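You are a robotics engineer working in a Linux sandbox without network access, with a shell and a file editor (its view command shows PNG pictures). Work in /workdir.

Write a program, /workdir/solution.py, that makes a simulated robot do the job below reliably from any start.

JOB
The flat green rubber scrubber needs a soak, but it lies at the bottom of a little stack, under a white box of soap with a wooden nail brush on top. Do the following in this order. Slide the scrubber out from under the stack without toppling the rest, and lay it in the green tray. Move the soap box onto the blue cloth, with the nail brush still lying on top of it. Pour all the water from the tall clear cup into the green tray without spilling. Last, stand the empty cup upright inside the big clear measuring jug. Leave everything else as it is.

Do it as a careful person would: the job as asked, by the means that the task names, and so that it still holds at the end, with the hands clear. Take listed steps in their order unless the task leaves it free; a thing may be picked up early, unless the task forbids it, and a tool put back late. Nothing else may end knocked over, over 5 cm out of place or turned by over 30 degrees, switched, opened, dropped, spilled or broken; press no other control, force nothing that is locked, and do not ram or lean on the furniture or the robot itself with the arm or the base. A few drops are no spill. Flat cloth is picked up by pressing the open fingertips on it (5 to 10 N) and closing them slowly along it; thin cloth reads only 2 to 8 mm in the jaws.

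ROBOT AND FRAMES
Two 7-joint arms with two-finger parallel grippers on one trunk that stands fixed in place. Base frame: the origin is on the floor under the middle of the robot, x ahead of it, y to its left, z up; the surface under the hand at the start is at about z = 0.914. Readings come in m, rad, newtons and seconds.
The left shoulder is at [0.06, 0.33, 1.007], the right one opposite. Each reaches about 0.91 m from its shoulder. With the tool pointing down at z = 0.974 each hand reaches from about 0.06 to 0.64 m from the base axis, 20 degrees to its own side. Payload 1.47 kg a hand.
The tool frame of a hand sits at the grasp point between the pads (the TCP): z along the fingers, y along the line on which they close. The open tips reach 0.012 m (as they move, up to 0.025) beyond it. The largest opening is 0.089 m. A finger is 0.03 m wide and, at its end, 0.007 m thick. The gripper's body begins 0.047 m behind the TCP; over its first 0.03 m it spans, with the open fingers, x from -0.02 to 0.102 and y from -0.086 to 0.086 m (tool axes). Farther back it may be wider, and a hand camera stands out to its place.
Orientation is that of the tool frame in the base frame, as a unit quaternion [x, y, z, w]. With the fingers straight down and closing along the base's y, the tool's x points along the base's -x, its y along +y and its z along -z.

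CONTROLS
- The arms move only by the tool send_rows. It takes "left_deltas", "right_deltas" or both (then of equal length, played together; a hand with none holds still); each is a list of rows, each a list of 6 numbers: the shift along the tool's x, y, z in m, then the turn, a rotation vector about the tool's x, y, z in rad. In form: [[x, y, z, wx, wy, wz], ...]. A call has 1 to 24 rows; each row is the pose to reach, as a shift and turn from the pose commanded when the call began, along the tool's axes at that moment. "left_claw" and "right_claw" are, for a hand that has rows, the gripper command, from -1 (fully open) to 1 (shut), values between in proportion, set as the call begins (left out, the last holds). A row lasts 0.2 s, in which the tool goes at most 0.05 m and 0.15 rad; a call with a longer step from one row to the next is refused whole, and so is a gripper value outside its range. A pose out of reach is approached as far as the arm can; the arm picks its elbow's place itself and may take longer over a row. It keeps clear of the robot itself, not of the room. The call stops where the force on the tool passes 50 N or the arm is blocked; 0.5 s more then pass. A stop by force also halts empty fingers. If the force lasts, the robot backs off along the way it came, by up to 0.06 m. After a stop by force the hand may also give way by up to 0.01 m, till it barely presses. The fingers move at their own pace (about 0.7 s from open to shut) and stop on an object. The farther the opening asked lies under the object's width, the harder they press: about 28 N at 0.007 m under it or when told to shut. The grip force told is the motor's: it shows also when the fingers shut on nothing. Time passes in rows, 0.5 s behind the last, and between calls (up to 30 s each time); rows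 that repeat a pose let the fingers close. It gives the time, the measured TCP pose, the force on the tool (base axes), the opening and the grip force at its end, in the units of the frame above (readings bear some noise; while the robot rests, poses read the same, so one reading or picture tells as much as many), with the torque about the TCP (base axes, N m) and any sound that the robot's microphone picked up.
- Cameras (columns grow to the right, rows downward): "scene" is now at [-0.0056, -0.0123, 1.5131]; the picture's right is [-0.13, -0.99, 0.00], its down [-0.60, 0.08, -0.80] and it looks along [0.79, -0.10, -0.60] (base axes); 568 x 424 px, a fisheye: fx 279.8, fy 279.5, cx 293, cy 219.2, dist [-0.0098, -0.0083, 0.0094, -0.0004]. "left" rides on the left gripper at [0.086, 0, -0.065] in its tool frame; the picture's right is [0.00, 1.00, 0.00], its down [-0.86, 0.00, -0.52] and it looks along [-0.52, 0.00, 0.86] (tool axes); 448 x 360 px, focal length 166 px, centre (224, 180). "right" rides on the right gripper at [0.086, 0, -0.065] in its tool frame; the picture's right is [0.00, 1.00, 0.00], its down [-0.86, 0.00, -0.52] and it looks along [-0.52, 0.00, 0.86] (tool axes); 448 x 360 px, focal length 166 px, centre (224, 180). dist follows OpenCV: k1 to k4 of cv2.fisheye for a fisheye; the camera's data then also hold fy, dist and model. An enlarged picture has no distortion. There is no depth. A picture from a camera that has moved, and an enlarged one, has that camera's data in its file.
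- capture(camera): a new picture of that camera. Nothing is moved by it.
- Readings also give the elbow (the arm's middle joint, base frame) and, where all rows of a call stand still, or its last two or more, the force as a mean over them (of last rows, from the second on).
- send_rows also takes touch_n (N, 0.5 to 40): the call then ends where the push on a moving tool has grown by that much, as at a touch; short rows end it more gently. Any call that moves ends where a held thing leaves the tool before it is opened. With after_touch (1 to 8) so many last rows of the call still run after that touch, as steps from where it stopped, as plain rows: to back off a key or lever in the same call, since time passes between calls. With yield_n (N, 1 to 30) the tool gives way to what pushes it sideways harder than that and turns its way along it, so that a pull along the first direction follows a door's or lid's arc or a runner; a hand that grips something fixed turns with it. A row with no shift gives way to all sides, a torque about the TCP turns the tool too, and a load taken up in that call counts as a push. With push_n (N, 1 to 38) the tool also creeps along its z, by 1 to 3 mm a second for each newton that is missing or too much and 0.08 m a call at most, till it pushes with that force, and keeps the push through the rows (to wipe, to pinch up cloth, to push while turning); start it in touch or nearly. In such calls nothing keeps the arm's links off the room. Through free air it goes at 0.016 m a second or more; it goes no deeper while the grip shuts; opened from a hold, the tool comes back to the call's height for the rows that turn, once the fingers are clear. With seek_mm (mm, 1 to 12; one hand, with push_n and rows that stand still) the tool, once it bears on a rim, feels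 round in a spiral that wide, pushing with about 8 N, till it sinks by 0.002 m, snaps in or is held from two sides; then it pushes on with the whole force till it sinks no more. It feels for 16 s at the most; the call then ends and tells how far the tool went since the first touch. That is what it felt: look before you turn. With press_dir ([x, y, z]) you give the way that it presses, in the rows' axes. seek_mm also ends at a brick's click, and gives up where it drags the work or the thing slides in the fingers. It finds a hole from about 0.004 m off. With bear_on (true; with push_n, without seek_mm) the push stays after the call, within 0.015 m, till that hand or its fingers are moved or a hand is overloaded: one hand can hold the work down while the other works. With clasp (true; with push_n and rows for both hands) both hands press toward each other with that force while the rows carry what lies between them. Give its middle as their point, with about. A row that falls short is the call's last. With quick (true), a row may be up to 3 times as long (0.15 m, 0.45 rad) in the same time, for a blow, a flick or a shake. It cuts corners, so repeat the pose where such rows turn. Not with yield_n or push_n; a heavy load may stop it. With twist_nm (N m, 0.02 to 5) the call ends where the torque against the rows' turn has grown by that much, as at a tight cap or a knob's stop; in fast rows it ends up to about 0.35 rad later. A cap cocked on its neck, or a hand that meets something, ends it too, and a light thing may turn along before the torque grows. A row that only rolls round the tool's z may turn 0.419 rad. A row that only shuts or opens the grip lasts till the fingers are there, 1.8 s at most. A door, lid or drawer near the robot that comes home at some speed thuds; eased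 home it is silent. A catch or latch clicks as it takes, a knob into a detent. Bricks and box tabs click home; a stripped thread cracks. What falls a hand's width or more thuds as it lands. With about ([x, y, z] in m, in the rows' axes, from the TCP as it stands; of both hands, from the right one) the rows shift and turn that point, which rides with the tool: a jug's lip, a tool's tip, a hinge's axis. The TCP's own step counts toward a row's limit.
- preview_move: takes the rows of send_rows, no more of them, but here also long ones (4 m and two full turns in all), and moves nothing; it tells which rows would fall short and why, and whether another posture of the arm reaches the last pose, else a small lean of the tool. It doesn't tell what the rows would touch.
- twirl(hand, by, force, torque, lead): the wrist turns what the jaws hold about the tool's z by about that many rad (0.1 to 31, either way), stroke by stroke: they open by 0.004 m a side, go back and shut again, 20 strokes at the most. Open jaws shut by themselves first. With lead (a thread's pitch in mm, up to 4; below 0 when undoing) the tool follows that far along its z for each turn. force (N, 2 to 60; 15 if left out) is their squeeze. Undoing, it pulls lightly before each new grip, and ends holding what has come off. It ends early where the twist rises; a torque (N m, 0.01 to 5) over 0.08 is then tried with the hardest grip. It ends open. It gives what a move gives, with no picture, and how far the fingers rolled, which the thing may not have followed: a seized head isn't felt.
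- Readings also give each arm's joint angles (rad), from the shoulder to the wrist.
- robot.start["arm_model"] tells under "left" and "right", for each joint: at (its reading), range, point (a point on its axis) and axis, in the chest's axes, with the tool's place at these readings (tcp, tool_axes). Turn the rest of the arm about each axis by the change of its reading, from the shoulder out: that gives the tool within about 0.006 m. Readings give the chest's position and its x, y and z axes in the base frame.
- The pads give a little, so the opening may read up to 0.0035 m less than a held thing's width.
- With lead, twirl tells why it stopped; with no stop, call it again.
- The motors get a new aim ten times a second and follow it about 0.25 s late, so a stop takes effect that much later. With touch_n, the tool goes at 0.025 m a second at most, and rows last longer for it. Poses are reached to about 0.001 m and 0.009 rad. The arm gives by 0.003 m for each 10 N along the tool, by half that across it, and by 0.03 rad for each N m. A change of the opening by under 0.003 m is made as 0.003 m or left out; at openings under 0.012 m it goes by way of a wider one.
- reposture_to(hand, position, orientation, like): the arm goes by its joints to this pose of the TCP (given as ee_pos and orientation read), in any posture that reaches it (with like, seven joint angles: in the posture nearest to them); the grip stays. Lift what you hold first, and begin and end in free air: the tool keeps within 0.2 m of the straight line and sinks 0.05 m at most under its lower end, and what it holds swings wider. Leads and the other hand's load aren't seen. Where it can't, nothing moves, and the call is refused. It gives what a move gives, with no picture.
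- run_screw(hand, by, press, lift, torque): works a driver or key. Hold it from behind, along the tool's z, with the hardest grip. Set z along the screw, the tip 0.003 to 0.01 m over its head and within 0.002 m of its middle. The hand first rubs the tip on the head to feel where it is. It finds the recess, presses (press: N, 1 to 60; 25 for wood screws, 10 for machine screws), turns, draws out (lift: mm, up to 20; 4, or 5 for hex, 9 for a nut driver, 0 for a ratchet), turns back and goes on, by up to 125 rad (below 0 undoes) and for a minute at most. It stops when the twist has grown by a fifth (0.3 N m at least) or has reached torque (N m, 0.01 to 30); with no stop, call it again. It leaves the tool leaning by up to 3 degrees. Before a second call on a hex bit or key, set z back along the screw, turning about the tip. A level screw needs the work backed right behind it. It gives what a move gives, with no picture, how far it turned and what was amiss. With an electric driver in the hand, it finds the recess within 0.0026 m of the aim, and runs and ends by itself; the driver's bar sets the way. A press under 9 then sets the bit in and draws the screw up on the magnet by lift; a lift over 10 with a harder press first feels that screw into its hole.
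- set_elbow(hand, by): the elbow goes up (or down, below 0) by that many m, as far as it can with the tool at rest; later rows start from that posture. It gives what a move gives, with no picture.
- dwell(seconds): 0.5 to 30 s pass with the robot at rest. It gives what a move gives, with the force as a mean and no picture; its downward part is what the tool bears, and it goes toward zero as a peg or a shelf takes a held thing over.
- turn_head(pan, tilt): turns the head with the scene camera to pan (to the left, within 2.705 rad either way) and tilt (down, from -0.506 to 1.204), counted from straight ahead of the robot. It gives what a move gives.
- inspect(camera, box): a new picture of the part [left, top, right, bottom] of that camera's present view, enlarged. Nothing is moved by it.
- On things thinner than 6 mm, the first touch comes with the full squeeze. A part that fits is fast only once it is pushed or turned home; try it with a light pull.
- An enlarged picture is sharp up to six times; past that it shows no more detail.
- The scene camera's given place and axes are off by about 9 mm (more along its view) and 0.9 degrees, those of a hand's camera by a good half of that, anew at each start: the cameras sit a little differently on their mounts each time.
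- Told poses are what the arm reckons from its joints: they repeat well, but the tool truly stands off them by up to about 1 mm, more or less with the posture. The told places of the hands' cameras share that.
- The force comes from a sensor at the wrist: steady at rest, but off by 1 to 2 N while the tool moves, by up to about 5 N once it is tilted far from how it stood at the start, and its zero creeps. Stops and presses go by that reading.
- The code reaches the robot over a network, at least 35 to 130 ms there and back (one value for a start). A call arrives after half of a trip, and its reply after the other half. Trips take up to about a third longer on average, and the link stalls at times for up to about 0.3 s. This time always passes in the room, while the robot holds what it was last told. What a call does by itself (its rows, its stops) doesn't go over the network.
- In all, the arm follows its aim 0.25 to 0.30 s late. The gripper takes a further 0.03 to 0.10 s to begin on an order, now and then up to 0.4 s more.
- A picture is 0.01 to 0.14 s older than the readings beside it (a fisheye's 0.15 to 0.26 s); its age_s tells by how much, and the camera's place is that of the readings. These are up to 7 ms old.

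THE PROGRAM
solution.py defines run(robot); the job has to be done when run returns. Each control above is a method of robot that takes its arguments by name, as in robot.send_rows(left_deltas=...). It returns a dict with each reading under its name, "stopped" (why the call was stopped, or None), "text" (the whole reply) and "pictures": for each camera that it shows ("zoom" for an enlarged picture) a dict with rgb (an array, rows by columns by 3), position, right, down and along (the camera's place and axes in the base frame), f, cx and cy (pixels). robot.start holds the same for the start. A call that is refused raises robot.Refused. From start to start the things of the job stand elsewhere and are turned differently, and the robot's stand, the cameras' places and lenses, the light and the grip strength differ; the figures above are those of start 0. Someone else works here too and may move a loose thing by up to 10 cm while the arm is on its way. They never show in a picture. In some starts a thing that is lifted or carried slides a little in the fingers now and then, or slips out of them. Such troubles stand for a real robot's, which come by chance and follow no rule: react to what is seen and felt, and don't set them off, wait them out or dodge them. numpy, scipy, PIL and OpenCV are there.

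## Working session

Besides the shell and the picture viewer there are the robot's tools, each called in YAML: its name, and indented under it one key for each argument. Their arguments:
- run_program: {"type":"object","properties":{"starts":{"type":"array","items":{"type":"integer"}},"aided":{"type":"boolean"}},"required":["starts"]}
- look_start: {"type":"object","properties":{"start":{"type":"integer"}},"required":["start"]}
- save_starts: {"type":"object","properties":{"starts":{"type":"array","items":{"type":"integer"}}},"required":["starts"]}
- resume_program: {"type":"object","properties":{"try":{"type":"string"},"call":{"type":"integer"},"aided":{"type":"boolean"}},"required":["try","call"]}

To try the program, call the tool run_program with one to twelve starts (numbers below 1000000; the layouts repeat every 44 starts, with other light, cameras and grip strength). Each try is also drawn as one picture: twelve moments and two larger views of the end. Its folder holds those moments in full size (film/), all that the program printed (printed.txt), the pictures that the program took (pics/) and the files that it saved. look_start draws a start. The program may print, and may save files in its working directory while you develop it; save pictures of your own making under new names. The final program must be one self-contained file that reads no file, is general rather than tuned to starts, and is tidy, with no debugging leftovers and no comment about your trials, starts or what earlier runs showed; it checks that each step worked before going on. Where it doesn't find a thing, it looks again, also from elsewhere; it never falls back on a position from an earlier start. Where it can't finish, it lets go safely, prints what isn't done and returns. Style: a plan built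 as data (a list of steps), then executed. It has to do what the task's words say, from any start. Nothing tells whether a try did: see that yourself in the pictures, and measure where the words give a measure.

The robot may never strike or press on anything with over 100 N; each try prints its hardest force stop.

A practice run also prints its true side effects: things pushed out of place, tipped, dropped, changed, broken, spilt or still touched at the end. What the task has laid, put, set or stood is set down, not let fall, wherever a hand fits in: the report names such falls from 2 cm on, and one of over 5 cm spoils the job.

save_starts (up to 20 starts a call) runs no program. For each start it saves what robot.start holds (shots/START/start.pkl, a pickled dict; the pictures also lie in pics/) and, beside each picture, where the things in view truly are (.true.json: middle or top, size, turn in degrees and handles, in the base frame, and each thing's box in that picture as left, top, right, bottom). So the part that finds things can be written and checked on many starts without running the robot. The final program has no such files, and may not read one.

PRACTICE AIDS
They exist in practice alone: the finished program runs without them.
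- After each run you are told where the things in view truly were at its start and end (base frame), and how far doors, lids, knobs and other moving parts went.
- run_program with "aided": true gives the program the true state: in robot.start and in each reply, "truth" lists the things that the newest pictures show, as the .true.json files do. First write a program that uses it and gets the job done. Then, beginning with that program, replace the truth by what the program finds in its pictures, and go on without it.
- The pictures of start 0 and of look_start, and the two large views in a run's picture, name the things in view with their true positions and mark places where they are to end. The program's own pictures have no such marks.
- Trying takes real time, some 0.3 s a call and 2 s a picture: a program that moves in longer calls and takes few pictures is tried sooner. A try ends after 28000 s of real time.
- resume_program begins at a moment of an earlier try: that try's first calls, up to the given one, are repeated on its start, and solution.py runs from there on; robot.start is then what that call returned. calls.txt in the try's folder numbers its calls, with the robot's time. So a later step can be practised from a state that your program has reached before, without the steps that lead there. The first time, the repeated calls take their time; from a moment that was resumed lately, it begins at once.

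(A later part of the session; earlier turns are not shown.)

```bash
cd /workdir; cat dev/p5_plan.py dev/p6_scene.py
```

```text
def over(level, points, top):
    """The distance to an upright body from the level distance to its outline."""
    above = points[..., 2] - top
    return np.hypot(np.maximum(level, 0), np.maximum(above, 0)) + np.minimum(np.maximum(level, above), 0)


@dataclass(frozen=True)
class Block:
    """An upright part of a thing, with a rounded rectangle for an outline; a hollow one is only a wall."""
    length: float
    width: float
    height: float
    corner: float
    hollow: bool = False

    def level(self, flat):
        x, y = np.abs(flat.real) - self.width / 2 + self.corner, np.abs(flat.imag) - self.length / 2 + self.corner
        return np.hypot(np.maximum(x, 0), np.maximum(y, 0)) + np.minimum(np.maximum(x, y), 0) - self.corner

    @cached_property
    def corners(self):
        ring = rounded(self.length, self.width, self.corner)[1::3]
        return np.array([(x, y, z) for x, y in ring for z in (0, self.height)])


@dataclass
class Thing:
    """A thing of the job, with where it was last seen and the height that it stands on."""
    look: object
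    blocks: tuple
    deck: float = 0.0
    wanted: float = 0.02
    soft: bool = False
    floor: float = COUNTER
    pose: np.ndarray = None

    def base(self):
        return at_height(self.pose, self.floor)

    def spot(self, x, y, z):
        """A point given in the thing's own axes."""
        return self.base() + turn_z(self.pose[2]) @ [x, y, z]

    def corners(self):
        return self.base() + np.vstack([block.corners for block in self.blocks]) @ turn_z(self.pose[2]).T

    def flat(self, points):
        return (points[..., 0] + 1j * points[..., 1] - complex(*self.pose[:2])) * np.exp(-1j * np.radians(self.pose[2]))

    def level(self, points):
        return np.minimum.reduce([block.level(self.flat(points)) for block in self.blocks])

    def distance(self, points):
        flat, distances = self.flat(points), []
        for block in self.blocks:
            level = block.level(flat)
            distances.append(over(np.abs(level + 0.001) - 0.001 if block.hollow else level, points, self.floor + block.height))
        return np.minimum.reduce(distances)


@dataclass(frozen=True)
class Balls:
    """A body covered by balls."""
    middles: np.ndarray
    radii: np.ndarray
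    wanted, soft = 0.03, False

    def distance(self, points):
        gaps = cdist(points.reshape(-1, 3), self.middles) - self.radii
        return gaps.min(1).reshape(points.shape[:-1])


@dataclass(frozen=True)
class Clutter:
    """The low things about the counter that are no part of the job, as a map of level distances to them."""
    gaps: np.ndarray
    wanted, soft = 0.015, True

    def level(self, points):
        cells = ((points[..., :2] - [FLOOR_PLAN[0][0], FLOOR_PLAN[1][0]]) / FLOOR_PLAN[2]).astype(int)
        cells = np.clip(cells, 0, np.array(self.gaps.shape) - 1)
        return self.gaps[cells[..., 0], cells[..., 1]]

    def distance(self, points):
        return over(self.level(points), points, COUNTER + 0.06)


class Room:
    """The counter, the walls beside and behind it, and the robot's mast and head."""
    wanted, soft = 0.025, False

    @staticmethod
    def distance(points):
        x, y, z = np.moveaxis(points, -1, 0)
        counter = np.hypot(np.maximum(0.22 - x, 0), np.maximum(z - COUNTER, 0)) + np.minimum(z - COUNTER, 0) * (x > 0.22)
        mast = np.hypot(x + 0.03, y) - np.where(z > 1.4, 0.11, 0.06)
        return np.minimum.reduce([counter, mast, 0.93 - x, y + 0.79])


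@dataclass(frozen=True)
class Leg:
    """The end of a straight move; the fingers and what they hold may touch the bodies named."""
    pos: np.ndarray
    rot: np.ndarray
    touching: tuple = ()
    hold: "Hold" = None


class Hold:
    """How a thing sits in a hand: its foot, axes and corners in the tool frame."""

    def __init__(self, name, thing, pos, rot, width):
        self.name, self.width = name, width
        self.foot = (thing.base() - pos) @ rot
        self.axes = rot.T @ turn_z(thing.pose[2])
        self.corners = (thing.corners() - pos) @ rot

    def leg(self, foot, yaw, touching=(), roll=0):
        """The move that brings the thing's foot to a point, upright unless the tool is rolled."""
        rot = turn_z(yaw) @ self.axes.T @ turn_z(roll)
        return Leg(foot - rot @ self.foot, rot, touching, self)


class Planner:
    """Rehearses routes on a model of the arm and picks the one that keeps best clear of everything."""

    def __init__(self, rig):
        self.rig = rig
        self.seeds = {hand: arm.swivels(rig.homes[hand], (0, 0.3, -0.3, 0.65, -0.65)) for hand, arm in rig.arms.items()}

    def choose(self, hand, route_for, options, bodies, swing=False, strict=True):
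        """The best of the options, which map the arguments of route_for to a cost, and the posture to swing to first.

        Unless strict, the least bad route is taken where none is clear."""
        arm, now = self.rig.arms[hand], self.rig.joints(hand)
        other = next(name for name in HANDS if name != hand)
        bodies = {"room": Room, "other arm": Balls(*self.rig.balls(other)), **bodies}
        seeds = self.seeds[hand] if swing else now[None]
        keys = [key for key in options for _ in seeds]
        routes = [route for route in (route_for(*key) for key in options) for _ in seeds]
        first = np.tile(seeds, (len(options), 1))
        wanted = {"reach": 0.002, "range": 0.3, "stretch": 0.4, "pace": 0.25, **{name: body.wanted for name, body in bodies.items()}}
        least = {name: np.full(len(keys), np.inf) for name in wanted}
        firm = [name for name in wanted if strict and not (name in bodies and bodies[name].soft)]
        alive = np.arange(len(keys))
        if swing:
            first = arm.reach(first, np.array([route[0].pos for route in routes]), np.array([route[0].rot for route in routes]))
            for part in np.linspace(0.2, 0.8, 4):
                self.measure(arm, now + part * (first - now), [route[0] for route in routes], bodies, least, alive)
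        q = first
        for index in range(len(routes[0])):
            legs, before = [routes[i][index] for i in alive], q
            for q, miss in arm.glide(q, np.array([leg.pos for leg in legs]), np.array([leg.rot for leg in legs])):
                self.measure(arm, q, legs, bodies, least, alive)
                for name, value in (("reach", 0.002 - miss), ("pace", 0.5 - np.abs(q - before).max(1)), ("stretch", q[:, 3] - 0.55),
                                    ("range", np.minimum(q - arm.low, arm.high - q).min(1) - 0.06)):
                    least[name][alive] = np.minimum(least[name][alive], value)
                before = q
            going = np.all([np.isfinite(q).all(1)] + [least[name][alive] > 0 for name in firm], 0)
            q, alive = q[going], alive[going]
            self.last = least, keys, index
            if not len(alive):
                raise Trouble(f"no clear way for the {hand} hand")
        costs = sum(np.maximum(1 - least[name][alive] / room, 0) ** 2 for name, room in wanted.items())
        costs = costs + [options[keys[i]] for i in alive] + 0.02 * np.abs(first[alive] - self.rig.homes[hand]).sum(1)
        best = alive[costs.argmin()]
        self.last = least, keys, best, costs.min(), len(alive), q[costs.argmin()]
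        return keys[best], first[best]

    @staticmethod
    def measure(arm, q, legs, bodies, least, which):
        """Lowers the least clearances by those of these postures."""
        hold, grasping = legs[0].hold, FINGER_BALLS
        points, radii = arm.balls(q, hold.width if hold else WIDEST)
        radii[HAND_BALLS:] += 0.008
        if hold:
            pos, rot = arm.pose(q)
            load = np.array([leg.hold.corners for leg in legs]) @ rot.transpose(0, 2, 1) + pos[:, None]
            points, radii = np.concatenate([load, points], 1), np.r_[np.zeros(len(hold.corners)), radii]
            grasping += len(hold.corners)
        for name, body in bodies.items():
            if not hold or name != hold.name:
                skip = grasping if name in legs[0].touching else 0
                least[name][which] = np.minimum(least[name][which], (body.distance(points[:, skip:]) - radii[skip:]).min(1))
PORTABLE = ("scrubber", "box", "cup")


class Scene:
    """Where the things of the job are. The white box is told by the brush that lies on it."""

    def __init__(self, rig):
        self.rig = rig
        self.things = {
            "box": Thing(BRUSH_ON_BOX, (Block(0.092, 0.062, 0.034, 0.003), Block(0.095, 0.036, 0.068, 0.012)), floor=COUNTER + 0.013),
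            "scrubber": Thing(SCRUBBER, (Block(0.081, 0.098, 0.014, 0.035),), deck=0.013, wanted=0.01),
            "tray": Thing(TRAY, (Block(0.2, 0.15, 0.04, 0.014, hollow=True),), deck=0.004),
            "cloth": Thing(CLOTH, (Block(0.265, 0.265, 0.005, 0.004),), deck=0.005),
            "jug": Thing(JUG, (Block(0.12, 0.12, JUG.height, 0.06, hollow=True),), deck=0.004, wanted=0.03),
            "cup": Thing(CUP, (Block(0.073, 0.073, CUP.height, 0.0365),), wanted=0.035)}
        self.holds = {}
        self.seen = set()
        self.clutter = self.front_edge = None

    def overview(self):
        return [self.rig.look("scene", np.array([0.51, y, COUNTER])) for y in (0.5, 0.16, -0.16, -0.5)]

    def roam(self):
        """Views of the counter from both hands, each from three places."""
        views = []
        for hand, side in HANDS.items():
            for eye, heading in (((0.53, 0.45, 1.27), 40), ((0.49, 0.3, 1.32), 0), ((0.53, 0.12, 1.27), -40)):
                rot = tool(side * heading, 60)
                self.rig.move(hand, np.multiply(eye, (1, side, 1)) - rot @ HAND_CAMERA, rot)
                views.append(self.rig.look(hand))
            self.rig.move(hand, *home(hand))
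        return views

    def survey(self):
        """Trues the cameras up against each other, and maps the counter's edge and what else lies on it."""
        self.rig.face_counter()
        views = self.roam() + self.overview()
        mounts, misfit = calibrate(views)
        if misfit > 0.0005:
            raise Trouble("the cameras do not agree")
        self.rig.mounts = mounts
        self.refresh(views[-4:])
        plan, bare = grid(*FLOOR_PLAN), bare_counter(views) > 0
        self.front_edge = plan[np.argmax(bare.mean(1) > 0.2), 0, 0]
        bare |= plan[..., 0] < self.front_edge + 0.04
        for thing in self.known().values():
            bare |= thing.level(plan) < 0.045
        taken = cv2.morphologyEx((~bare).astype(np.uint8), cv2.MORPH_OPEN, np.ones((11, 11)))
        self.clutter = Clutter(cv2.distanceTransform(1 - taken, cv2.DIST_L2, 5) * FLOOR_PLAN[2])

    def known(self):
        """The things that have been found, with those in a hand moved to where it has them."""
        for hand, hold in self.holds.items():
            pos, rot = self.rig.aims[hand]
            foot, ahead = pos + rot @ hold.foot, rot @ hold.axes[:, 0]
            self.things[hold.name].pose = np.array([*foot[:2], np.degrees(np.arctan2(ahead[1], ahead[0]))])
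            self.things[hold.name].floor = foot[2]
        return {name: thing for name, thing in self.things.items() if thing.pose is not None}

    def bodies(self):
        """All that an arm is to keep clear of; the jug's handle may stand off it in any direction."""
        bodies = {**self.known(), "clutter": self.clutter}
        if "jug" in bodies:
            bodies["handle"] = replace(bodies["jug"], blocks=(Block(0.2, 0.2, 0.135, 0.1),), soft=True, wanted=0.04)
        return bodies

    def floor_at(self, name, point):
        decks = [thing.deck for other, thing in self.known().items() if other != name and thing.level(point) < 0]
        return COUNTER + max(decks, default=0)

    def free_spots(self, name, near):
        """A few bare places for a thing, the best first."""
        spots = grid((self.front_edge + 0.08, 0.62), (-0.44, 0.6), 0.04).reshape(-1, 3)
        room = np.min([body.level(spots) for other, body in self.bodies().items() if other != name], 0)
        costs = np.linalg.norm(spots[:, :2] - near[:2], axis=1) + 3 * np.maximum(0.09 - room, 0)
        return [spots[i] for i in np.argsort(costs) if room[i] > 0.055][:5]

    def find(self, name, views):
        """Looks for a thing near where it was, then all over the counter; tells whether it was found."""
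        thing, known = self.things[name], self.known()
        opaque = {"box", *(hold.name for hold in self.holds.values())} & set(known) - {name}
        views = [view.without(*(known[other].corners() for other in opaque)) for view in views]
        areas = [((0.56, 0, 0), (0.3, 0.72, 0))]
        if thing.pose is not None:
            areas.insert(0, (thing.pose, (0.12, 0.12, 0)))
        for middle, spans in areas:
            places = around(middle, spans, (0.01, 0.01, 1))
            if name == "cup" and "jug" in known:
                places = places[known["jug"].level(places) > 0.02]
            pose, quality = thing.look.search(views, thing.floor, places)
            if quality > thing.look.sure:
                before = 0 if thing.pose is None else thing.pose[2]
                thing.pose = np.array([*pose[:2], before + wrap(pose[2] - before, thing.look.period)])
                return True
        return False

    def refresh(self, views=None):
        views = views or self.overview()
        self.seen = {name for name in self.things if self.find(name, views)}
        for name in self.seen.intersection(PORTABLE):
            if "scrubber" in self.seen or name != "box":
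                self.things[name].floor = self.floor_at(name, self.things[name].base())

    def require(self, *names):
        """The things named; those that the head did not see are looked for from the hands too."""
        missing = [name for name in names if name not in self.seen]
        views = self.roam() + self.overview() if missing else []
        for name in missing:
            if not self.find(name, views):
                raise Trouble(f"the {name} is not to be seen")
            self.seen.add(name)
        return [self.things[name] for name in names]

    def sight(self, hand, name):
        """Looks at a thing closely; tells how far it has moved since it was last seen."""
        before = self.things[name].corners()
        middle = (before.min(0) + before.max(0)) / 2
        radius = np.linalg.norm(before - middle, axis=1).max()
        if not self.find(name, [self.rig.look(hand, middle, radius + 0.03), self.rig.look("scene", middle, radius + 0.09)]):
            raise Trouble(f"the {name} is no longer to be seen")
        return np.linalg.norm(self.things[name].corners() - before, axis=1).max()
```

```bash
cd /workdir; cat dev/p7_job.py; cat dev/log.py dev/lg.sh dev/vv.py
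```

```text
UNDERFOOT = ("room", "clutter", "cloth", "scrubber")
CARRY = COUNTER + 0.08
ATTEMPTS = 6


def pads_at(point, rot, width):
    """The tool pose with the middle of the fingertips over a point and their lowest corner at its height."""
    return point + UP * 0.015 * abs(rot[2, 0]) - tip_reach(width) * rot[:, 2], rot


def box_by_its_sides(box, end, pitch):
    return pads_at(box.spot(0, -0.018 * end, 0.003), tool(box.pose[2] + 90 * end, pitch), 0.061)


def scrubber_by_its_end(scrubber, skew, pitch):
    return pads_at(scrubber.spot(-0.034, 0.002, 0.003), tool(scrubber.pose[2] + 180 + skew, pitch), 0.072)


def scrubber_by_its_middle(scrubber, side, pitch):
    return pads_at(scrubber.spot(-0.0094, -0.0062, 0.0025), tool(scrubber.pose[2] + 65 + 90 * side, pitch), 0.06)


def cup_by_its_waist(cup, heading, pitch):
    rot = tool(heading, pitch)
    return cup.spot(0, 0, 0.085) - 0.008 * rot[:, 2], rot


def cup_by_its_rim(cup, heading, pitch):
    rot = tool(heading, pitch)
    return cup.spot(0, 0, CUP.height) + 0.004 * rot[:, 2], rot


def costs(*choices):
    """All combinations of these choices, each of which maps values to costs, with their summed costs."""
    return {values: sum(choice[value] for choice, value in zip(choices, values)) for values in itertools.product(*choices)}


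def near(best, spread, step, cost=0.2):
    """Angles about the best one, at a cost that grows to the sides."""
    return {best + off: cost * abs(off) / spread for off in np.arange(-spread, spread + 1, step)}


@dataclass(frozen=True)
class Grasp:
    """A way to take hold of a thing: the tool pose for each option, and the openings that show a good grip."""
    name: str
    pose_for: Callable
    options: dict
    widths: tuple
    lean: float = 0.0


HOLD_BOX = Grasp("box", box_by_its_sides, costs({-1: 0, 1: 0}, {42: 0, 37: 0.3, 48: 0.5}), (0.057, 0.065))
PINCH_SCRUBBER = Grasp("scrubber", scrubber_by_its_end, costs({5: 0, 10: 0.3}, {95: 0, 100: 0.3}), (0.062, 0.082), lean=0.03)
LIFT_SCRUBBER = Grasp("scrubber", scrubber_by_its_middle, costs({-1: 0, 1: 0}, near(90, 10, 10)), (0.056, 0.068))
LIFT_BOX = Grasp("box", box_by_its_sides, costs({-1: 0, 1: 0}, {50: 0, 43: 0.1, 56: 0.1}), (0.057, 0.065))
LIFT_CUP = Grasp("cup", cup_by_its_waist, costs(near(0, 100, 20, 0.1), {20: 0, 14: 0.1}), (0.063, 0.071))
HANG_CUP = Grasp("cup", cup_by_its_rim, costs(near(0, 60, 30, 0.1), {85: 0, 75: 0.1, 65: 0.25, 55: 0.5}), (0.068, 0.077))


def transfer(hold, thing, foot, yaw, height=CARRY, touching=UNDERFOOT):
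    """Up, across and down."""
    return [hold.leg(at_height(thing.pose, height), thing.pose[2], UNDERFOOT), hold.leg(at_height(foot, height), yaw),
            hold.leg(foot, yaw, touching)]


def tipped(hold, tray, yaw, roll):
    """The cup rolled about the tool's axis, with its lip over the middle of the tray and as low as is safe."""
    upright = turn_z(yaw) @ hold.axes.T
    axis, side = upright @ turn_z(roll) @ hold.axes[:, 2], np.sign(roll) * upright[:, 1]
    height = np.interp(np.degrees(np.arccos(min(axis[2], 1))), (0, 45, 70, 90, 110), (0.215, 0.165, 0.115, 0.092, 0.078))
    lip = tray.spot(0, 0, height) - 0.008 * side
    return hold.leg(lip - CUP.rim * unit(axis * axis[2] - UP + 0.001 * side) - CUP.height * axis, yaw, roll=roll)


class Job:
    """The steps of the job and the skills that they share."""

    def __init__(self, robot):
        self.rig = Rig(robot)
        self.scene = Scene(self.rig)
        self.planner = Planner(self.rig)
        self.poured = self.cup_lowered = False

    def pick(self, hands, grasp, onward=lambda hold: [], goals={(): 0}):
        """Takes hold of a thing in a way that suits the route onward, with the first of these hands that can."""
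        rig, scene, thing = self.rig, self.scene, self.scene.things[grasp.name]

        def route_for(option, goal):
            pos, rot = grasp.pose_for(thing, *option)
            hover = pos - 0.08 * rot[:, 2] + grasp.lean * rot[:, 0]
            hold = Hold(grasp.name, thing, pos, rot, np.mean(grasp.widths))
            return [Leg(at_height(hover, HIGH), rot), Leg(hover, rot), Leg(pos, rot, (grasp.name, *UNDERFOOT)), *onward(hold, *goal)]

        for hand in hands:
            try:
                key, posture = self.planner.choose(hand, route_for, costs(grasp.options, goals), scene.bodies(), swing=True)
                break
            except Trouble:
                if hand == hands[-1]:
                    raise
        high = route_for(*key)[0]
        rig.swing(hand, high.pos, high.rot, posture)
        for index, pace, guard in ((1, 0.03, None), (2, 0.006, 5)):
            if scene.sight(hand, grasp.name) > 0.015:
                raise Trouble(f"the {grasp.name} has been moved")
            leg = route_for(*key)[index]
            rig.move(hand, leg.pos, leg.rot, pace, guard)
        width = rig.grip(hand, grasp.widths[0] - 0.008)
        if not grasp.widths[0] < width < grasp.widths[1]:
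            raise Trouble(f"the {hand} hand did not get hold of the {grasp.name}")
        scene.holds[hand] = Hold(grasp.name, thing, *rig.aims[hand], width)
        return hand

    def still_holds(self, hand):
        return hand in self.scene.holds and abs(self.rig.width(hand) - self.scene.holds[hand].width) < 0.006

    def bring(self, hand, leg, pace=0.02, guard=None):
        self.rig.move(hand, leg.pos, leg.rot, pace, guard)
        if not self.still_holds(hand):
            raise Trouble(f"the {leg.hold.name} has slipped")

    def carry(self, hand, onward, goals, target=None):
        """Brings what is held over its goal, following the target if that is moved; gives the goal chosen."""
        route_for = partial(onward, self.scene.holds[hand])
        for _ in range(ATTEMPTS):
            goal = self.planner.choose(hand, route_for, goals, self.scene.bodies())[0]
            for leg in route_for(*goal)[:2]:
                self.bring(hand, leg)
            if target is None or self.scene.sight(hand, target) < 0.015:
                return goal
        raise Trouble(f"the {target} does not stay in place")

    def place(self, hand, onward, goals, target=None, margin=0.016):
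        goal = self.carry(hand, onward, goals, target)
        _, above, down = onward(self.scene.holds[hand], *goal)
        self.bring(hand, above)
        self.bring(hand, replace(down, pos=down.pos + 0.025 * UP), 0.006, guard=4)
        self.set_down(hand, 0.025, margin)

    def set_down(self, hand, height, margin):
        """Lowers what is held through about this height until it rests, and lets go."""
        if self.rig.lower(hand, height + 0.007) is None:
            raise Trouble(f"there is nothing under the {self.scene.holds[hand].name}")
        self.let_go(hand, self.rig.width(hand) + margin)
        self.withdraw(hand)

    def let_go(self, hand, opening=WIDEST):
        self.scene.known()
        hold = self.scene.holds.pop(hand, None)
        if hold:
            thing = self.scene.things[hold.name]
            thing.floor = self.scene.floor_at(hold.name, thing.base())
        if self.rig.width(hand) < opening - 0.003:
            self.rig.grip(hand, opening)

    def put_aside(self, hand, wish=None):
        """Stands what is held on a bare part of the counter."""
        name = self.scene.holds[hand].name
        thing = self.scene.known()[name]
        spots = self.scene.free_spots(name, thing.pose if wish is None else wish)
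        goals = costs({index: 0.1 * index for index in range(len(spots))}, near(thing.pose[2], 100, 20, 0.1))
        self.place(hand, lambda hold, index, yaw: transfer(hold, thing, spots[index], yaw), goals)

    def withdraw(self, hand):
        """Draws an empty hand back and up, and parks it."""
        pos, rot = self.rig.aims[hand]

        def route_for(back, inward):
            clear = pos - back * rot[:, 2]
            return [Leg(clear, rot), Leg(at_height(clear + inward * unit(self.rig.arms[hand].shoulder - clear), HIGH), rot)]

        if pos[2] < HIGH - 0.005:
            options = costs({0.08: 0, 0.05: 0.01, 0.0: 0.02}, {0.0: 0, 0.08: 0.03})
            option = self.planner.choose(hand, route_for, options, self.scene.bodies(), strict=False)[0]
            for leg, pace in zip(route_for(*option), (0.015, 0.04)):
                self.rig.move(hand, leg.pos, leg.rot, pace)
        self.let_go(hand)
        self.rig.go_home(hand)

    def clear_hands(self):
        """Sets down whatever is still held and parks both hands."""
        for hand in sorted(HANDS, key=lambda hand: -HANDS[hand] * self.rig.pose(hand)[0][1]):
            if self.still_holds(hand):
                self.put_aside(hand)
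            self.let_go(hand)
            self.withdraw(hand)

    def survey(self):
        self.scene.survey()

    def surveyed(self):
        return self.scene.clutter is not None

    def slide_scrubber(self):
        """The left hand takes the weight of the box, so that it stays behind while the right hand pulls."""
        box, scrubber = self.scene.require("box", "scrubber")
        self.pick(("left",), HOLD_BOX)
        hold, height = self.scene.holds["left"], box.floor + 0.003
        self.scene.sight("left", "scrubber")
        self.bring("left", hold.leg(at_height(box.pose, height), box.pose[2]), 0.002)
        yaw = box.pose[2] + wrap(scrubber.pose[2] - 12 - box.pose[2], 180)
        try:
            self.ease_box(0.031, height, yaw)
            self.pull_scrubber()
            self.ease_box(0.11, height, yaw)
        except Trouble:
            self.let_go("right")
            self.withdraw("right")
            if self.still_holds("left"):
                self.scene.sight("left", "scrubber")
                if not self.scrubber_is_clear():
                    self.bring("left", hold.leg(at_height(scrubber.spot(0.009, -0.006, 0), height), yaw + 12), 0.005)
                self.set_down("left", height - COUNTER, 0.016)
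            raise
        self.set_down("left", height - COUNTER, 0.016)

    def ease_box(self, distance, height, yaw):
        """Moves the held box back along the scrubber until their middles are at least this far apart."""
        things = self.scene.known()
        box, scrubber = things["box"], things["scrubber"]
        back = max(distance - scrubber.flat(box.base()).real, 0)
        foot = at_height(box.pose, height) + turn_z(scrubber.pose[2]) @ [back, 0, 0]
        self.bring("left", self.scene.holds["left"].leg(foot, yaw), 0.004, guard=6)

    def pull_scrubber(self):
        things = self.scene.known()
        box, scrubber = things["box"], things["scrubber"]

        def pull(hold, veer):
            way = turn_z(scrubber.pose[2] + veer) @ [-1, 0, 0]
            room = (scrubber.pose[0] - self.scene.front_edge - 0.05) / max(-way[0], 0.01)
            length = np.clip(0.12 - scrubber.flat(box.base()).real, 0, max(room, 0))
            return [hold.leg(scrubber.base() + length * way, scrubber.pose[2], (*UNDERFOOT, "box"))]

        veers = costs(near(0, 20, 20, 0.3))
        self.pick(("right",), PINCH_SCRUBBER, pull, veers)
        route_for = partial(pull, self.scene.holds["right"])
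        veer = self.planner.choose("right", route_for, veers, self.scene.bodies(), strict=False)[0]
        self.bring("right", route_for(*veer)[0], 0.005, guard=12)
        self.let_go("right")
        self.withdraw("right")

    def scrubber_is_clear(self):
        things = self.scene.known()
        return things["box"].level(things["scrubber"].corners()).min() > 0.005

    def scrubber_is_out(self):
        self.scene.require("box", "scrubber")
        return self.scrubber_is_clear()

    def lay_scrubber(self):
        scrubber, tray = self.scene.require("scrubber", "tray")

        def onward(hold, yaw):
            return transfer(hold, scrubber, tray.spot(0, 0, tray.deck), yaw)

        goals = costs(near(scrubber.pose[2], 90, 30))
        self.place(self.pick(self.hands_for(scrubber), LIFT_SCRUBBER, onward, goals), onward, goals, "tray")

    def scrubber_in_tray(self):
        scrubber, tray = self.scene.require("scrubber", "tray")
        return tray.level(scrubber.corners()).max() < 0.003

    def move_box(self):
        box, cloth = self.scene.require("box", "cloth")

        def onward(hold, yaw, short):
            return transfer(hold, box, cloth.spot(0, 0, cloth.deck) - [short, 0, 0], yaw)

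        goals = costs(near(box.pose[2], 120, 20, 0.1), {0.0: 0, 0.02: 0.2, 0.045: 0.6})
        self.place(self.pick(("left", "right"), LIFT_BOX, onward, goals), onward, goals, "cloth")

    def box_on_cloth(self):
        box, cloth = self.scene.require("box", "cloth")
        return cloth.level(box.corners()).max() < -0.01

    def pour(self):
        cup, tray = self.scene.require("cup", "tray")

        def onward(hold, yaw, sense):
            return [hold.leg(at_height(cup.pose, CARRY), cup.pose[2], UNDERFOOT),
                    *(tipped(hold, tray, yaw, sense * roll) for roll in (0.1, 45, 75, 100, 125))]

        goals = costs(near(cup.pose[2], 100, 25, 0.1), {1: 0, -1: 0})
        hand = self.pick(self.hands_for(cup), LIFT_CUP, onward, goals)
        yaw, sense = self.carry(hand, onward, goals, "tray")
        hold, full = self.scene.holds[hand], self.rig.weight(hand)
        for rolls, pause in ((np.r_[0.1:60:5, 60:125.1:2], 4), (np.r_[120:0:-7, 0.1], 0.5)):
            legs = [tipped(hold, tray, yaw, sense * roll) for roll in rolls]
            self.rig.sweep(hand, [(leg.pos, leg.rot, 0.045) for leg in legs])
            self.rig.call("dwell", seconds=pause)
        self.poured = self.still_holds(hand) and full - self.rig.weight(hand) > 0.3
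        self.put_aside(hand, np.array([self.scene.front_edge + 0.15, -0.12]))

    def cup_is_empty(self):
        return self.poured

    def stand_cup(self):
        cup, jug = self.scene.require("cup", "jug")

        def onward(hold, yaw):
            return transfer(hold, cup, jug.spot(0, 0, jug.deck), yaw, COUNTER + JUG.height + 0.025, (*UNDERFOOT, "jug", "handle"))

        goals = costs(near(cup.pose[2], 90, 30, 0.1))
        self.place(self.pick(self.hands_for(jug), HANG_CUP, onward, goals), onward, goals, "jug", margin=0.008)
        self.cup_lowered = True

    def cup_in_jug(self):
        return self.cup_lowered

    @staticmethod
    def hands_for(thing):
        return sorted(HANDS, key=lambda hand: -HANDS[hand] * thing.pose[1])


@dataclass(frozen=True)
class Step:
    name: str
    act: Callable
    done: Callable


PLAN = [
    Step("look over the counter", Job.survey, Job.surveyed),
    Step("slide the scrubber out from under the stack", Job.slide_scrubber, Job.scrubber_is_out),
    Step("lay the scrubber in the tray", Job.lay_scrubber, Job.scrubber_in_tray),
    Step("move the soap box with the brush onto the cloth", Job.move_box, Job.box_on_cloth),
    Step("pour the water into the tray", Job.pour, Job.cup_is_empty),
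    Step("stand the cup in the jug", Job.stand_cup, Job.cup_in_jug),
]


def carry_out(job, step):
    """Tries a step until it is seen to be done; each try ends with the hands clear and a fresh look."""
    for _ in range(ATTEMPTS):
        for part in (step.act, Job.clear_hands):
            try:
                part(job)
            except Trouble as trouble:
                print(f"{step.name}: {trouble}")
        try:
            job.scene.refresh()
            if step.done(job):
                return True
        except Trouble as trouble:
            print(f"{step.name}: {trouble}")
    return False


def run(robot):
    job = Job(robot)
    job.clear_hands()
    for index, step in enumerate(PLAN):
        if not carry_out(job, step):
            print("Not done: " + "; ".join(later.name for later in PLAN[index:]))
            return
    print("The job is done.")
import pickle, time, json, traceback
_LOG = open("log.txt", "w", buffering=1)
_N = {"call": 0, "find": 0, "view": 0}
_NAMES = {'silicone scrubber': 'scrubber', 'soap box': 'soap', 'nail brush': 'box', 'peg tray': 'tray', 'face cloth': 'cloth', 'tall plastic cup': 'cup', 'jug': 'jug'}
_TRUTH = {}
def _log(*a): print(*a, file=_LOG)
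def _r(v, n=3): return np.round(np.asarray(v, float), n).tolist()
_call = Rig.call
def _call2(self, control, **k):
    _N["call"] += 1
    r = _call(self, control, **k)
    for t in r.get("truth", []) or []:
        n = _NAMES.get(t["name"])
        if n and not (n == "tray" and "centre" not in t):
            v = np.array([*t.get("centre", t.get("top")), t.get("yaw", 0) + 90, t.get("tilt", 0)], float)
            held = n in [h.name for h in _JOB.scene.holds.values()] or (n == "soap" and "box" in [h.name for h in _JOB.scene.holds.values()])
            if n in _TRUTH and np.abs(v - _TRUTH[n])[:3].max() > 0.004 and not held: _log(f"  ~~ truth {n} {_r(_TRUTH[n])} -> {_r(v)}")
            _TRUTH[n] = v
    if control not in ("inspect", "capture") and not (control == "dwell" and k["seconds"] == 0.5):
        hs = [h for h in HANDS if h + "_deltas" in k or k.get("hand") == h] or [h for h in _JOB.scene.holds]
        _log(f"{_N['call']} t={r.get('time')} {control}", *[f"{h} {len(k.get(h + '_deltas', []))}r at {_r(r[h + '_ee_pos'], 4)} F{r[h + '_force']} w={r[h + '_grip_width']} q={_r(r[h + '_joint angles'], 2)}" for h in hs], (r.get("stopped") or "")[:110], *[l for l in r.get("text", "").split("\n") if "sound" in l or "heard" in l])
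    return r
Rig.call = _call2
_look = Rig.look
def _look2(self, *a, **k):
    v = _look(self, *a, **k); _N["view"] += 1; v.number = _N["view"]
    pic = {**v.picture, "rgb": cv2.imencode(".png", np.asarray(v.picture["rgb"])[..., ::-1])[1]}
    pickle.dump({"camera": v.camera, "pic": pic, "mount": self.mounts[v.camera], "free": cv2.imencode(".png", (v.free * 255).astype(np.uint8))[1]}, open(f"v{v.number:03}.pkl", "wb"))
    return v
Rig.look = _look2
_Q = []
for _cls in (Prism, Vessel):
    def _wrap(f):
        def g(self, *a):
            r = f(self, *a); _Q.append(r); return r
        return g
    _cls.search = _wrap(_cls.search)
_find = Scene.find
def _find2(self, name, views):
    _Q.clear(); t0 = time.time(); th = self.things[name]; self.known()
    before = {n: (None if t.pose is None else t.pose.copy(), t.floor) for n, t in self.things.items()}
    ok = _find(self, name, views); T = _TRUTH.get(name)
    err = "" if T is None else f"err {_r((_Q[-1][0][:2] - T[:2]) * 1000, 1)} {wrap(_Q[-1][0][2] - T[3], th.look.period) if name in ('box', 'scrubber', 'tray') else 0:.1f}"
    _log(f"  find {name} v{[v.number for v in views]} {'ok' if ok else 'NOT FOUND'} {_r(_Q[-1][0])} q={[round(q[1], 2) for q in _Q]} {err} {time.time() - t0:.1f}s")
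    with open("finds.pkl", "ab") as f: pickle.dump({"name": name, "views": [v.number for v in views], "before": before, "held": [h.name for h in self.holds.values()], "truth": dict(_TRUTH), "got": list(_Q)}, f)
    return ok
Scene.find = _find2
_choose = Planner.choose
def _choose2(self, hand, route_for, options, bodies, swing=False, strict=True):
    t = time.time(); name = getattr(route_for, '__qualname__', None) or route_for.func.__qualname__
    try: key, q = _choose(self, hand, route_for, options, bodies, swing, strict)
    except Trouble:
        least, keys, index = self.last; _log('  PLANFAIL', hand, name, 'leg', index, {k: f'{(v > 0).mean():.2f}/{v.max():.3f}' for k, v in least.items() if (v <= 0).any()}); raise
    least, keys, best, cost, n, qe = self.last
    wanted = {"reach": 0.0015, "range": 0.3, "stretch": 0.4, "pace": 0.25, 'room': .025, 'other arm': .03, **{k: b.wanted for k, b in bodies.items()}}
    _log(f'  plan {hand} {name.split(".")[1]} {json.dumps(key, default=lambda v: round(float(v), 2))} c={cost:.2f} {n}/{len(keys)} {time.time() - t:.1f}s', {k: round(float(v[best]), 3) for k, v in least.items() if v[best] < wanted[k] * .8}, 'qend', _r(qe, 2))
    return key, q
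Planner.choose = _choose2
_cal = calibrate
def calibrate(views):
    r = _cal(views); _log("  calibrate", r[1], {k: _r(v, 4) for k, v in r[0].items()}); return r
_init = Job.__init__
def _init2(self, robot):
    global _JOB; _JOB = self; _init(self, robot)
Job.__init__ = _init2
_tinit = Trouble.__init__
def _tinit2(self, *a):
    _log("  !! TROUBLE", *a); _tinit(self, *a)
Trouble.__init__ = _tinit2
_carry_out = carry_out
def carry_out(job, step):
    _log("== STEP", step.name); r = _carry_out(job, step)
    if job.scene.clutter is not None and step is PLAN[0]:
        _log("  edge", job.scene.front_edge); cv2.imwrite("clutter.png", np.clip(job.scene.clutter.gaps * 2500, 0, 255).astype(np.uint8)[::-1, ::-1])
    return r
#!/bin/bash
# lg.sh run pattern-from [lines]
sed -n "/$2/,\$p" /workdir/runs/$1/log.txt | grep -v -E "find .* v\[[0-9]+, [0-9]+, [0-9]+, [0-9]+\] ok" | sed -E 's/ q=\[[^]]*, [^]]*, [^]]*\]//; s/ qend.*//; s/send_rows //; s/([0-9]\.[0-9]{4})[0-9]+/\1/g; s/stopped in row/STOP/; s/the force on the tool changed.*/touch/' | cut -c1-170 | head -${3:-60}
"""vv.py out cols width run:n ..."""
import sys,pickle,cv2,numpy as np
out,cols,w=sys.argv[1],int(sys.argv[2]),int(sys.argv[3]); ims=[]
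for a in sys.argv[4:]:
    run,ns=a.split(':')
    for n in ns.split(','):
        d=pickle.load(open(f'/workdir/runs/{run}/v{int(n):03}.pkl','rb')); im=cv2.imdecode(d['pic']['rgb'],1); fr=cv2.imdecode(d['free'],0)
        cv2.drawContours(im,cv2.findContours((fr<128).astype(np.uint8),cv2.RETR_LIST,cv2.CHAIN_APPROX_NONE)[0],-1,(0,0,255),1)
        h=int(w*0.85); s=min(w/im.shape[1],h/im.shape[0]); im=cv2.resize(im,None,fx=s,fy=s,interpolation=cv2.INTER_AREA); c=np.zeros((h,w,3),np.uint8); c[:im.shape[0],:im.shape[1]]=im[:h,:w]
        cv2.putText(c,f'{run[4:]} v{n}',(3,14),0,0.5,(0,255,255),1); ims.append(c)
while len(ims)%cols: ims.append(np.zeros_like(ims[0]))
cv2.imwrite(out,np.vstack([np.hstack(ims[i:i+cols]) for i in range(0,len(ims),cols)]))
```

```bash
cd /workdir; ls runs; ls runs/012*; cat dev/offline.py dev/old_fit_box.txt dev/e1.py; ls shots | tr '\n' ' '
```

```text
002_start0
003_start0
004_start0
005_start0
006_start0
007_start0
008_start0
009_start0
009_start1
009_start13
009_start14
009_start16
009_start17
009_start18
009_start2
009_start3
009_start4
009_start8
009_start9
010_start0
011_start0
011_start14
011_start3
012_start14
calls.txt
e.txt
film
film.png
pics
printed.txt
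solution.py
"""dry run of the plan on the arm model: python3 dev/offline.py starts..."""
import sys,json,pickle,time,glob,os
exec(''.join(open(f'/workdir/dev/{p}.py').read()+'\n\n' for p in 'p0_head p1_camera p2_find p3_arm p4_rig p5_plan p6_scene p7_job'.split()))
NAMES={'silicone scrubber':'scrubber','soap box':'box','peg tray':'tray','face cloth':'cloth','tall plastic cup':'cup','jug':'jug'}
def layout(s):
    T=[]
    for f in glob.glob(f'/workdir/shots/{s}/pics/*.true.json'): T+=json.load(open(f))['things']
    if os.path.exists(f'/workdir/runs/009_start{s}/truth.pkl'): T+=pickle.load(open(f'/workdir/runs/009_start{s}/truth.pkl','rb'))
    o={}; socks=[]
    for t in T:
        k=NAMES.get(t['name'])
        if k: o[k]=np.array([*t.get('centre',t.get('top'))[:2],0 if k in('cup','jug','cloth') else wrap(t.get('yaw',0)+90,180)])
        if 'sock' in t['name']: socks.append(t['centre'])
    return o,socks
class Fake:
    class Refused(Exception): pass
    def __init__(s,st):
        s.arms={h:Arm(st['arm_model'][h],np.array(st['chest position'])) for h in HANDS}; s.q={h:np.array(st[h+'_joint angles']) for h in HANDS}; s.w={h:WIDEST for h in HANDS}; s.start={**st,**s.read()}; s.start['pictures']=st['pictures']; s.f=-3
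    def read(s):
        r={'stopped':None}
        for h in s.q:
            p,R=s.arms[h].pose(s.q[h][None]); r.update({h+'_ee_pos':p[0],h+'_orientation':Rot.from_matrix(R[0]).as_quat(),h+'_grip_width':s.w[h],h+'_joint angles':s.q[h].copy()})
        return r
    def send_rows(s,**k):
        for h in s.q:
            if h+'_claw' in k: s.w[h]=(1-k[h+'_claw'])/2*WIDEST; s.w[h]+=0.012*(s.w[h]<0.063)
            if h+'_deltas' in k:
                p,R=s.arms[h].pose(s.q[h][None]); D=np.array(k[h+'_deltas']); assert len(D)<=24
                E=np.vstack([np.zeros(6),D]); assert np.linalg.norm(np.diff(E[:,:3],axis=0),axis=1).max()<0.05 and (Rot.from_rotvec(E[:-1,3:]).inv()*Rot.from_rotvec(E[1:,3:])).magnitude().max()<0.15
                for row in D:
                    q,e=s.arms[h].track(s.q[h][None],p+R[0]@row[:3],R@Rot.from_rotvec(row[3:]).as_matrix(),4); s.q[h]=q[0]
        return s.read()
    def reposture_to(s,hand,position,orientation,like):
        s.q[hand]=s.arms[hand].track(np.array([like]),np.array([position]),Rot.from_quat([orientation]).as_matrix(),5)[0][0]; return s.read()
    def dwell(s,**k): return s.read()
def lower(self,hand,depth):
    pos,rot=self.aims[hand]; self.move(hand,pos-UP*(depth-0.007),rot); return depth-0.007
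Rig.lower=lower
W=[3]
def weight(self,hand): W[0]-=1; return W[0]
Rig.weight=weight
def survey(self):
    o,socks=CUR
    for k,v in o.items(): self.things[k].pose=v.copy()
    self.front_edge=EDGE; plan=grid(*FLOOR_PLAN); self.clutter=Clutter(np.maximum(np.min([np.linalg.norm(plan[...,:2]-c[:2],axis=2) for c in socks+[[2,2]]],0)-0.045,0))
Scene.survey=survey
def find(self,name,views): return True
Scene.find=find; Scene.overview=lambda s:[1]; Scene.sight=lambda s,h,n:0
_choose=Planner.choose
def choose(self,hand,route_for,options,bodies,swing=False,strict=True):
    t=time.time(); name=getattr(route_for,'__qualname__',None) or route_for.func.__qualname__
    try: key,q=_choose(self,hand,route_for,options,bodies,swing,strict)
    except Trouble:
        least,keys,index=self.last; print('   FAIL',hand,name,'leg',index,{k:f'{(v>0).mean():.2f}/{v.max():.3f}' for k,v in least.items() if (v<=0).any()}); raise
    least,keys,best,cost,n,qe=self.last
    wanted={"reach": 0.0015, "range": 0.3, "stretch": 0.4, "pace": 0.25,'room':.025,'other arm':.03,**{k:b.wanted for k,b in bodies.items()}}
    if VERB and (swing or VERB>1): print(f'   {hand:5} {name.split(".")[1][:8]:8} {json.dumps(key,default=float)} c={cost:.2f} {n}/{len(keys)} {time.time()-t:.1f}s',{k:round(float(v[best]),3) for k,v in least.items() if v[best]<wanted[k]*.8})
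    return key,q
Planner.choose=choose
VERB=int(os.environ.get('V',1))
if __name__=='__main__':
    for s in map(int,sys.argv[1:]):
        CUR=layout(s); print('== start',s,{k:np.round(v,2).tolist() for k,v in CUR[0].items()})
        if len(CUR[0])<6: continue
        EDGE=CUR[0]['box'][0]-0.2
        run(Fake(pickle.load(open(f'/workdir/shots/{s}/start.pkl','rb'))))
def fit_box(views, guess, base, span=0.012, turn=12):
    """The pose of the soap box from the edges of its top and foot, and their clearness."""
    corners = 0.0305 * np.array([1, -1, -1, 1]) + 0.0455j * np.array([1, 1, -1, -1])
    sides = np.linspace(corners, np.roll(corners, -1), 26).T[:, 1:-1].reshape(8, 12)
    outward = np.repeat([1j, -1, -1j, 1], 2)

    def score(poses):
        flat = placed(poses, sides.ravel()).reshape(-1, 8, 12)
        total = 0
        for view in views:
            normals = outward * np.exp(1j * np.radians(poses[:, 2:3]))
            facing = (normals.conj() * (complex(*view.eye[:2]) - flat.mean(2))).real > 0
            total += (edge_strength(view, lift(flat, base + BOX.high - 0.0005))
                      + facing * edge_strength(view, lift(flat, base + 0.0005))).mean(1)
        return total / len(views)

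    pose = best_near(score, guess, (span, span, turn), (0.001, 0.001, 1.5))
    pose = best_near(score, pose, (0.001, 0.001, 1.5), (0.0005, 0.0005, 0.5))
    return pose, float(score(pose[None])[0])


def run(robot):
    rig=Rig(robot) if 'arm_model' in robot.start else None
    print(robot.start['left_grip_force'], robot.start['left_grip_width'])
    pos,rot=rig.aims['left']; f=open('e.txt','w')
    def show(tag):
        r=rig.call('capture',camera='left'); T={t['name']:t for t in r['truth']}; R=rig.readings
        print(tag,R['time'],R['left_ee_pos'],R['left_force'],R['left_ft_torque'],R['left_grip_force'],R['left_grip_width'],[(T[n]['centre'],T[n]['tilt']) for n in('soap box','nail brush') if n in T],file=f)
    for dz in (0.005,0.01,0.02,0.03,0.04,0.05,0.06,0.07,0.08,0.08,0.08):
        rig.move('left',pos+UP*dz,rot,0.02); show(dz)
0 1 10 11 12 13 14 15 16 17 18 19 2 3 4 5 8 9 
```

View /workdir/start0/pics/000_scene.png

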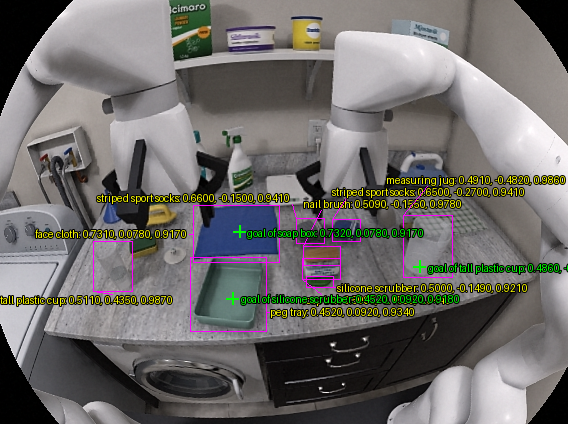

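```bash
cd /workdir; ls runs/011_start3 | head -20; ls runs/011_start3/film; cat runs/012_start14/e.txt; dev/lg.sh 011_start14 "STEP move" 30
```

```text
calls.txt
clutter.png
film
film.png
finds.pkl
log.txt
pics
printed.txt
solution.py
v001.pkl
v002.pkl
v003.pkl
v004.pkl
v005.pkl
v006.pkl
v007.pkl
v008.pkl
v009.pkl
v010.pkl
v011.pkl
00_0s.png
01_16s.png
02_60s.png
03_79s.png
04_94s.png
05_121s.png
06_150s.png
07_196s.png
08_238s.png
09_292s.png
10_367s.png
11_414s.png
0.005 231.6 [0.5916, -0.077, 0.947] [0.5, -0.5, -2.4] [0.03, 0.09, -0.06] 28.1 0.0612 [([0.585, -0.107, 0.935], 0), ([0.584, -0.107, 0.969], 0)]
0.01 233.0 [0.5918, -0.0771, 0.9525] [0.9, -0.3, -2.5] [0.0, 0.13, -0.1] 28.0 0.0612 [([0.585, -0.107, 0.94], 0), ([0.584, -0.107, 0.974], 0)]
0.02 234.1 [0.5922, -0.077, 0.9627] [0.8, -0.5, -2.5] [0.03, 0.11, -0.09] 27.7 0.0612 [([0.585, -0.107, 0.95], 0), ([0.585, -0.107, 0.984], 0)]
0.03 235.4 [0.5924, -0.0772, 0.9724] [0.7, -0.2, -2.7] [-0.03, 0.12, -0.08] 28.3 0.0612 [([0.585, -0.107, 0.96], 0), ([0.585, -0.107, 0.994], 0)]
0.04 236.5 [0.5923, -0.0774, 0.9829] [0.6, -0.3, -2.6] [-0.01, 0.1, -0.06] 27.8 0.0612 [([0.585, -0.107, 0.971], 0), ([0.584, -0.107, 1.005], 0)]
0.05 237.7 [0.5922, -0.0772, 0.9922] [0.6, -0.6, -1.9] [0.08, 0.08, -0.07] 27.9 0.0612 [([0.585, -0.107, 0.98], 0), ([0.585, -0.107, 1.014], 0)]
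0.06 238.8 [0.5924, -0.0774, 1.0021] [0.3, -0.4, -2.5] [0.02, 0.06, -0.03] 28.0 0.0612 [([0.585, -0.107, 0.99], 0), ([0.585, -0.107, 1.024], 0)]
0.07 239.9 [0.5927, -0.077, 1.0139] [0.4, 0.4, 0.3] [-0.05, 0.1, -0.04] 24.2 0.0616 [([0.59, -0.086, 0.961], 52), ([0.633, -0.196, 0.938], 112)]
0.08 241.0 [0.592, -0.0769, 1.0221] [0.5, -0.2, -1.9] [-0.06, 0.09, -0.05] 28.0 0.0612 [([0.59, -0.086, 0.969], 52), ([0.634, -0.187, 0.932], 90)]
0.08 242.2 [0.5922, -0.0768, 1.0223] [0.7, -0.2, -2.1] [-0.06, 0.11, -0.07] 27.8 0.0612 [([0.59, -0.086, 0.969], 52), ([0.634, -0.187, 0.932], 90)]
0.08 243.3 [0.5922, -0.0768, 1.0223] [0.6, -0.2, -2.1] [-0.06, 0.11, -0.06] 27.8 0.0612 [([0.59, -0.086, 0.969], 52), ([0.634, -0.187, 0.932], 90)]
== STEP move the soap box with the brush onto the cloth
  plan left pick [[-1, 50], [29.5258, 0.0]] c=0.60 265/1170 12.0s {'box': 0.006}
112 t=215.4 reposture_to left 0r at [0.5976, -0.0257, 1.1742] F[0.2, 0.3, -0.5] w=0.0888 
  find box v[39, 40] ok [0.585, -0.107, -14.562] q=[np.float32(0.78)] err [0.5, -1.0] -0.6 0.9s
116 t=220.3 left 10r at [0.6054, -0.0268, 1.0035] F[0.4, 0.0, -1.0] w=0.0888 
  find box v[41, 42] ok [0.584, -0.107, -14.562] q=[np.float32(0.8)] err [0.1, -1.0] -0.6 1.1s
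120 t=228.2 left 23r at [0.5922, -0.077, 0.9422] F[0.3, -0.3, -0.9] w=0.0888 
121 t=229.4 left 1r at [0.5917, -0.0768, 0.943] F[-0.5, 0.0, 1.1] w=0.0612 
  plan left move_box [29.5258, 0.0] c=0.13 18/39 0.3s {}
123 t=232.8 left 7r at [0.5918, -0.0774, 1.0223] F[0.7, -0.2, -2.0] w=0.0612 
  ~~ truth cloth [0.781, 0.128, 0.917, 90.0, 0.0] -> [0.812, 0.178, 0.922, 90.0, 0.0]
124 t=238.2 left 24r at [0.7644, 0.1533, 1.0222] F[-0.1, -0.3, -1.5] w=0.0612 
  find cloth v[43, 44] NOT FOUND [0.793, 0.152, -1.982] q=[np.float32(0.42), np.float32(0.42)] err [-19.2, -26.1] 0.0 1.4s
  !! TROUBLE the cloth is no longer to be seen
  plan left put_aside [0, 29.5258] c=0.09 47/55 0.3s {}
128 t=242.3 left 2r at [0.7643, 0.1532, 1.0223] F[-0.2, -0.3, -1.6] w=0.0612 
  ~~ truth cloth [0.812, 0.178, 0.922, 90.0, 0.0] -> [0.806, 0.19, 0.922, 90.0, 0.0]
129 t=247.5 left 23r at [0.5433, 0.3069, 1.0224] F[0.4, -0.6, -1.5] w=0.0612 
130 t=248.5 left 2r at [0.5435, 0.3067, 1.0224] F[0.3, -0.6, -1.6] w=0.0612 
131 t=250.0 left 17r at [0.5431, 0.3069, 1.0223] F[0.6, -0.4, -0.4] w=0.0612 STOP 4 (left hand): touch
  !! TROUBLE the left hand met something
  find box v[45, 46, 47, 48] NOT FOUND [0.372, -0.113, -103.182] q=[np.float32(0.06), np.float32(0.36)] err [-118.3, 11.8] 0.8 2.8s
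  find cloth v[45, 46, 47, 48] NOT FOUND [0.847, 0.201, -44.078] q=[np.float32(0.4), np.float32(0.41)] err [40.8, 11.2] 0.0 1.7s
  find cup v[45, 46, 47, 48] NOT FOUND [0.274, 0.366, 0.0] q=[np.float64(0.2), np.float64(0.39)] err [-306.0, -225.4] 0.0 1.8s
137 t=265.5 left 23r at [0.504, 0.4072, 1.1504] F[-1.1, 0.7, 0.7] w=0.0488 STOP 18 (left hand): the held thing left the tool; the commanded pose is now the measured one h
  !! TROUBLE STOP 18 (left hand): the held thing left the tool; the commanded pose is now the measured one
138 t=266.9 left 4r at [0.4972, 0.4224, 1.1707] F[-1.5, 0.9, 0.6] w=0.0488 
141 t=270.8 left 10r at [0.448, 0.3001, 1.2205] F[-0.8, 0.6, 0.2] w=0.0488 
144 t=274.7 left 10r at [0.4976, 0.1466, 1.1708] F[-0.3, 0.3, -0.1] w=0.0488 
147 t=278.9 left 12r at [0.4495, 0.4402, 1.2201] F[-0.9, 0.5, 0.8] w=0.0488 
```

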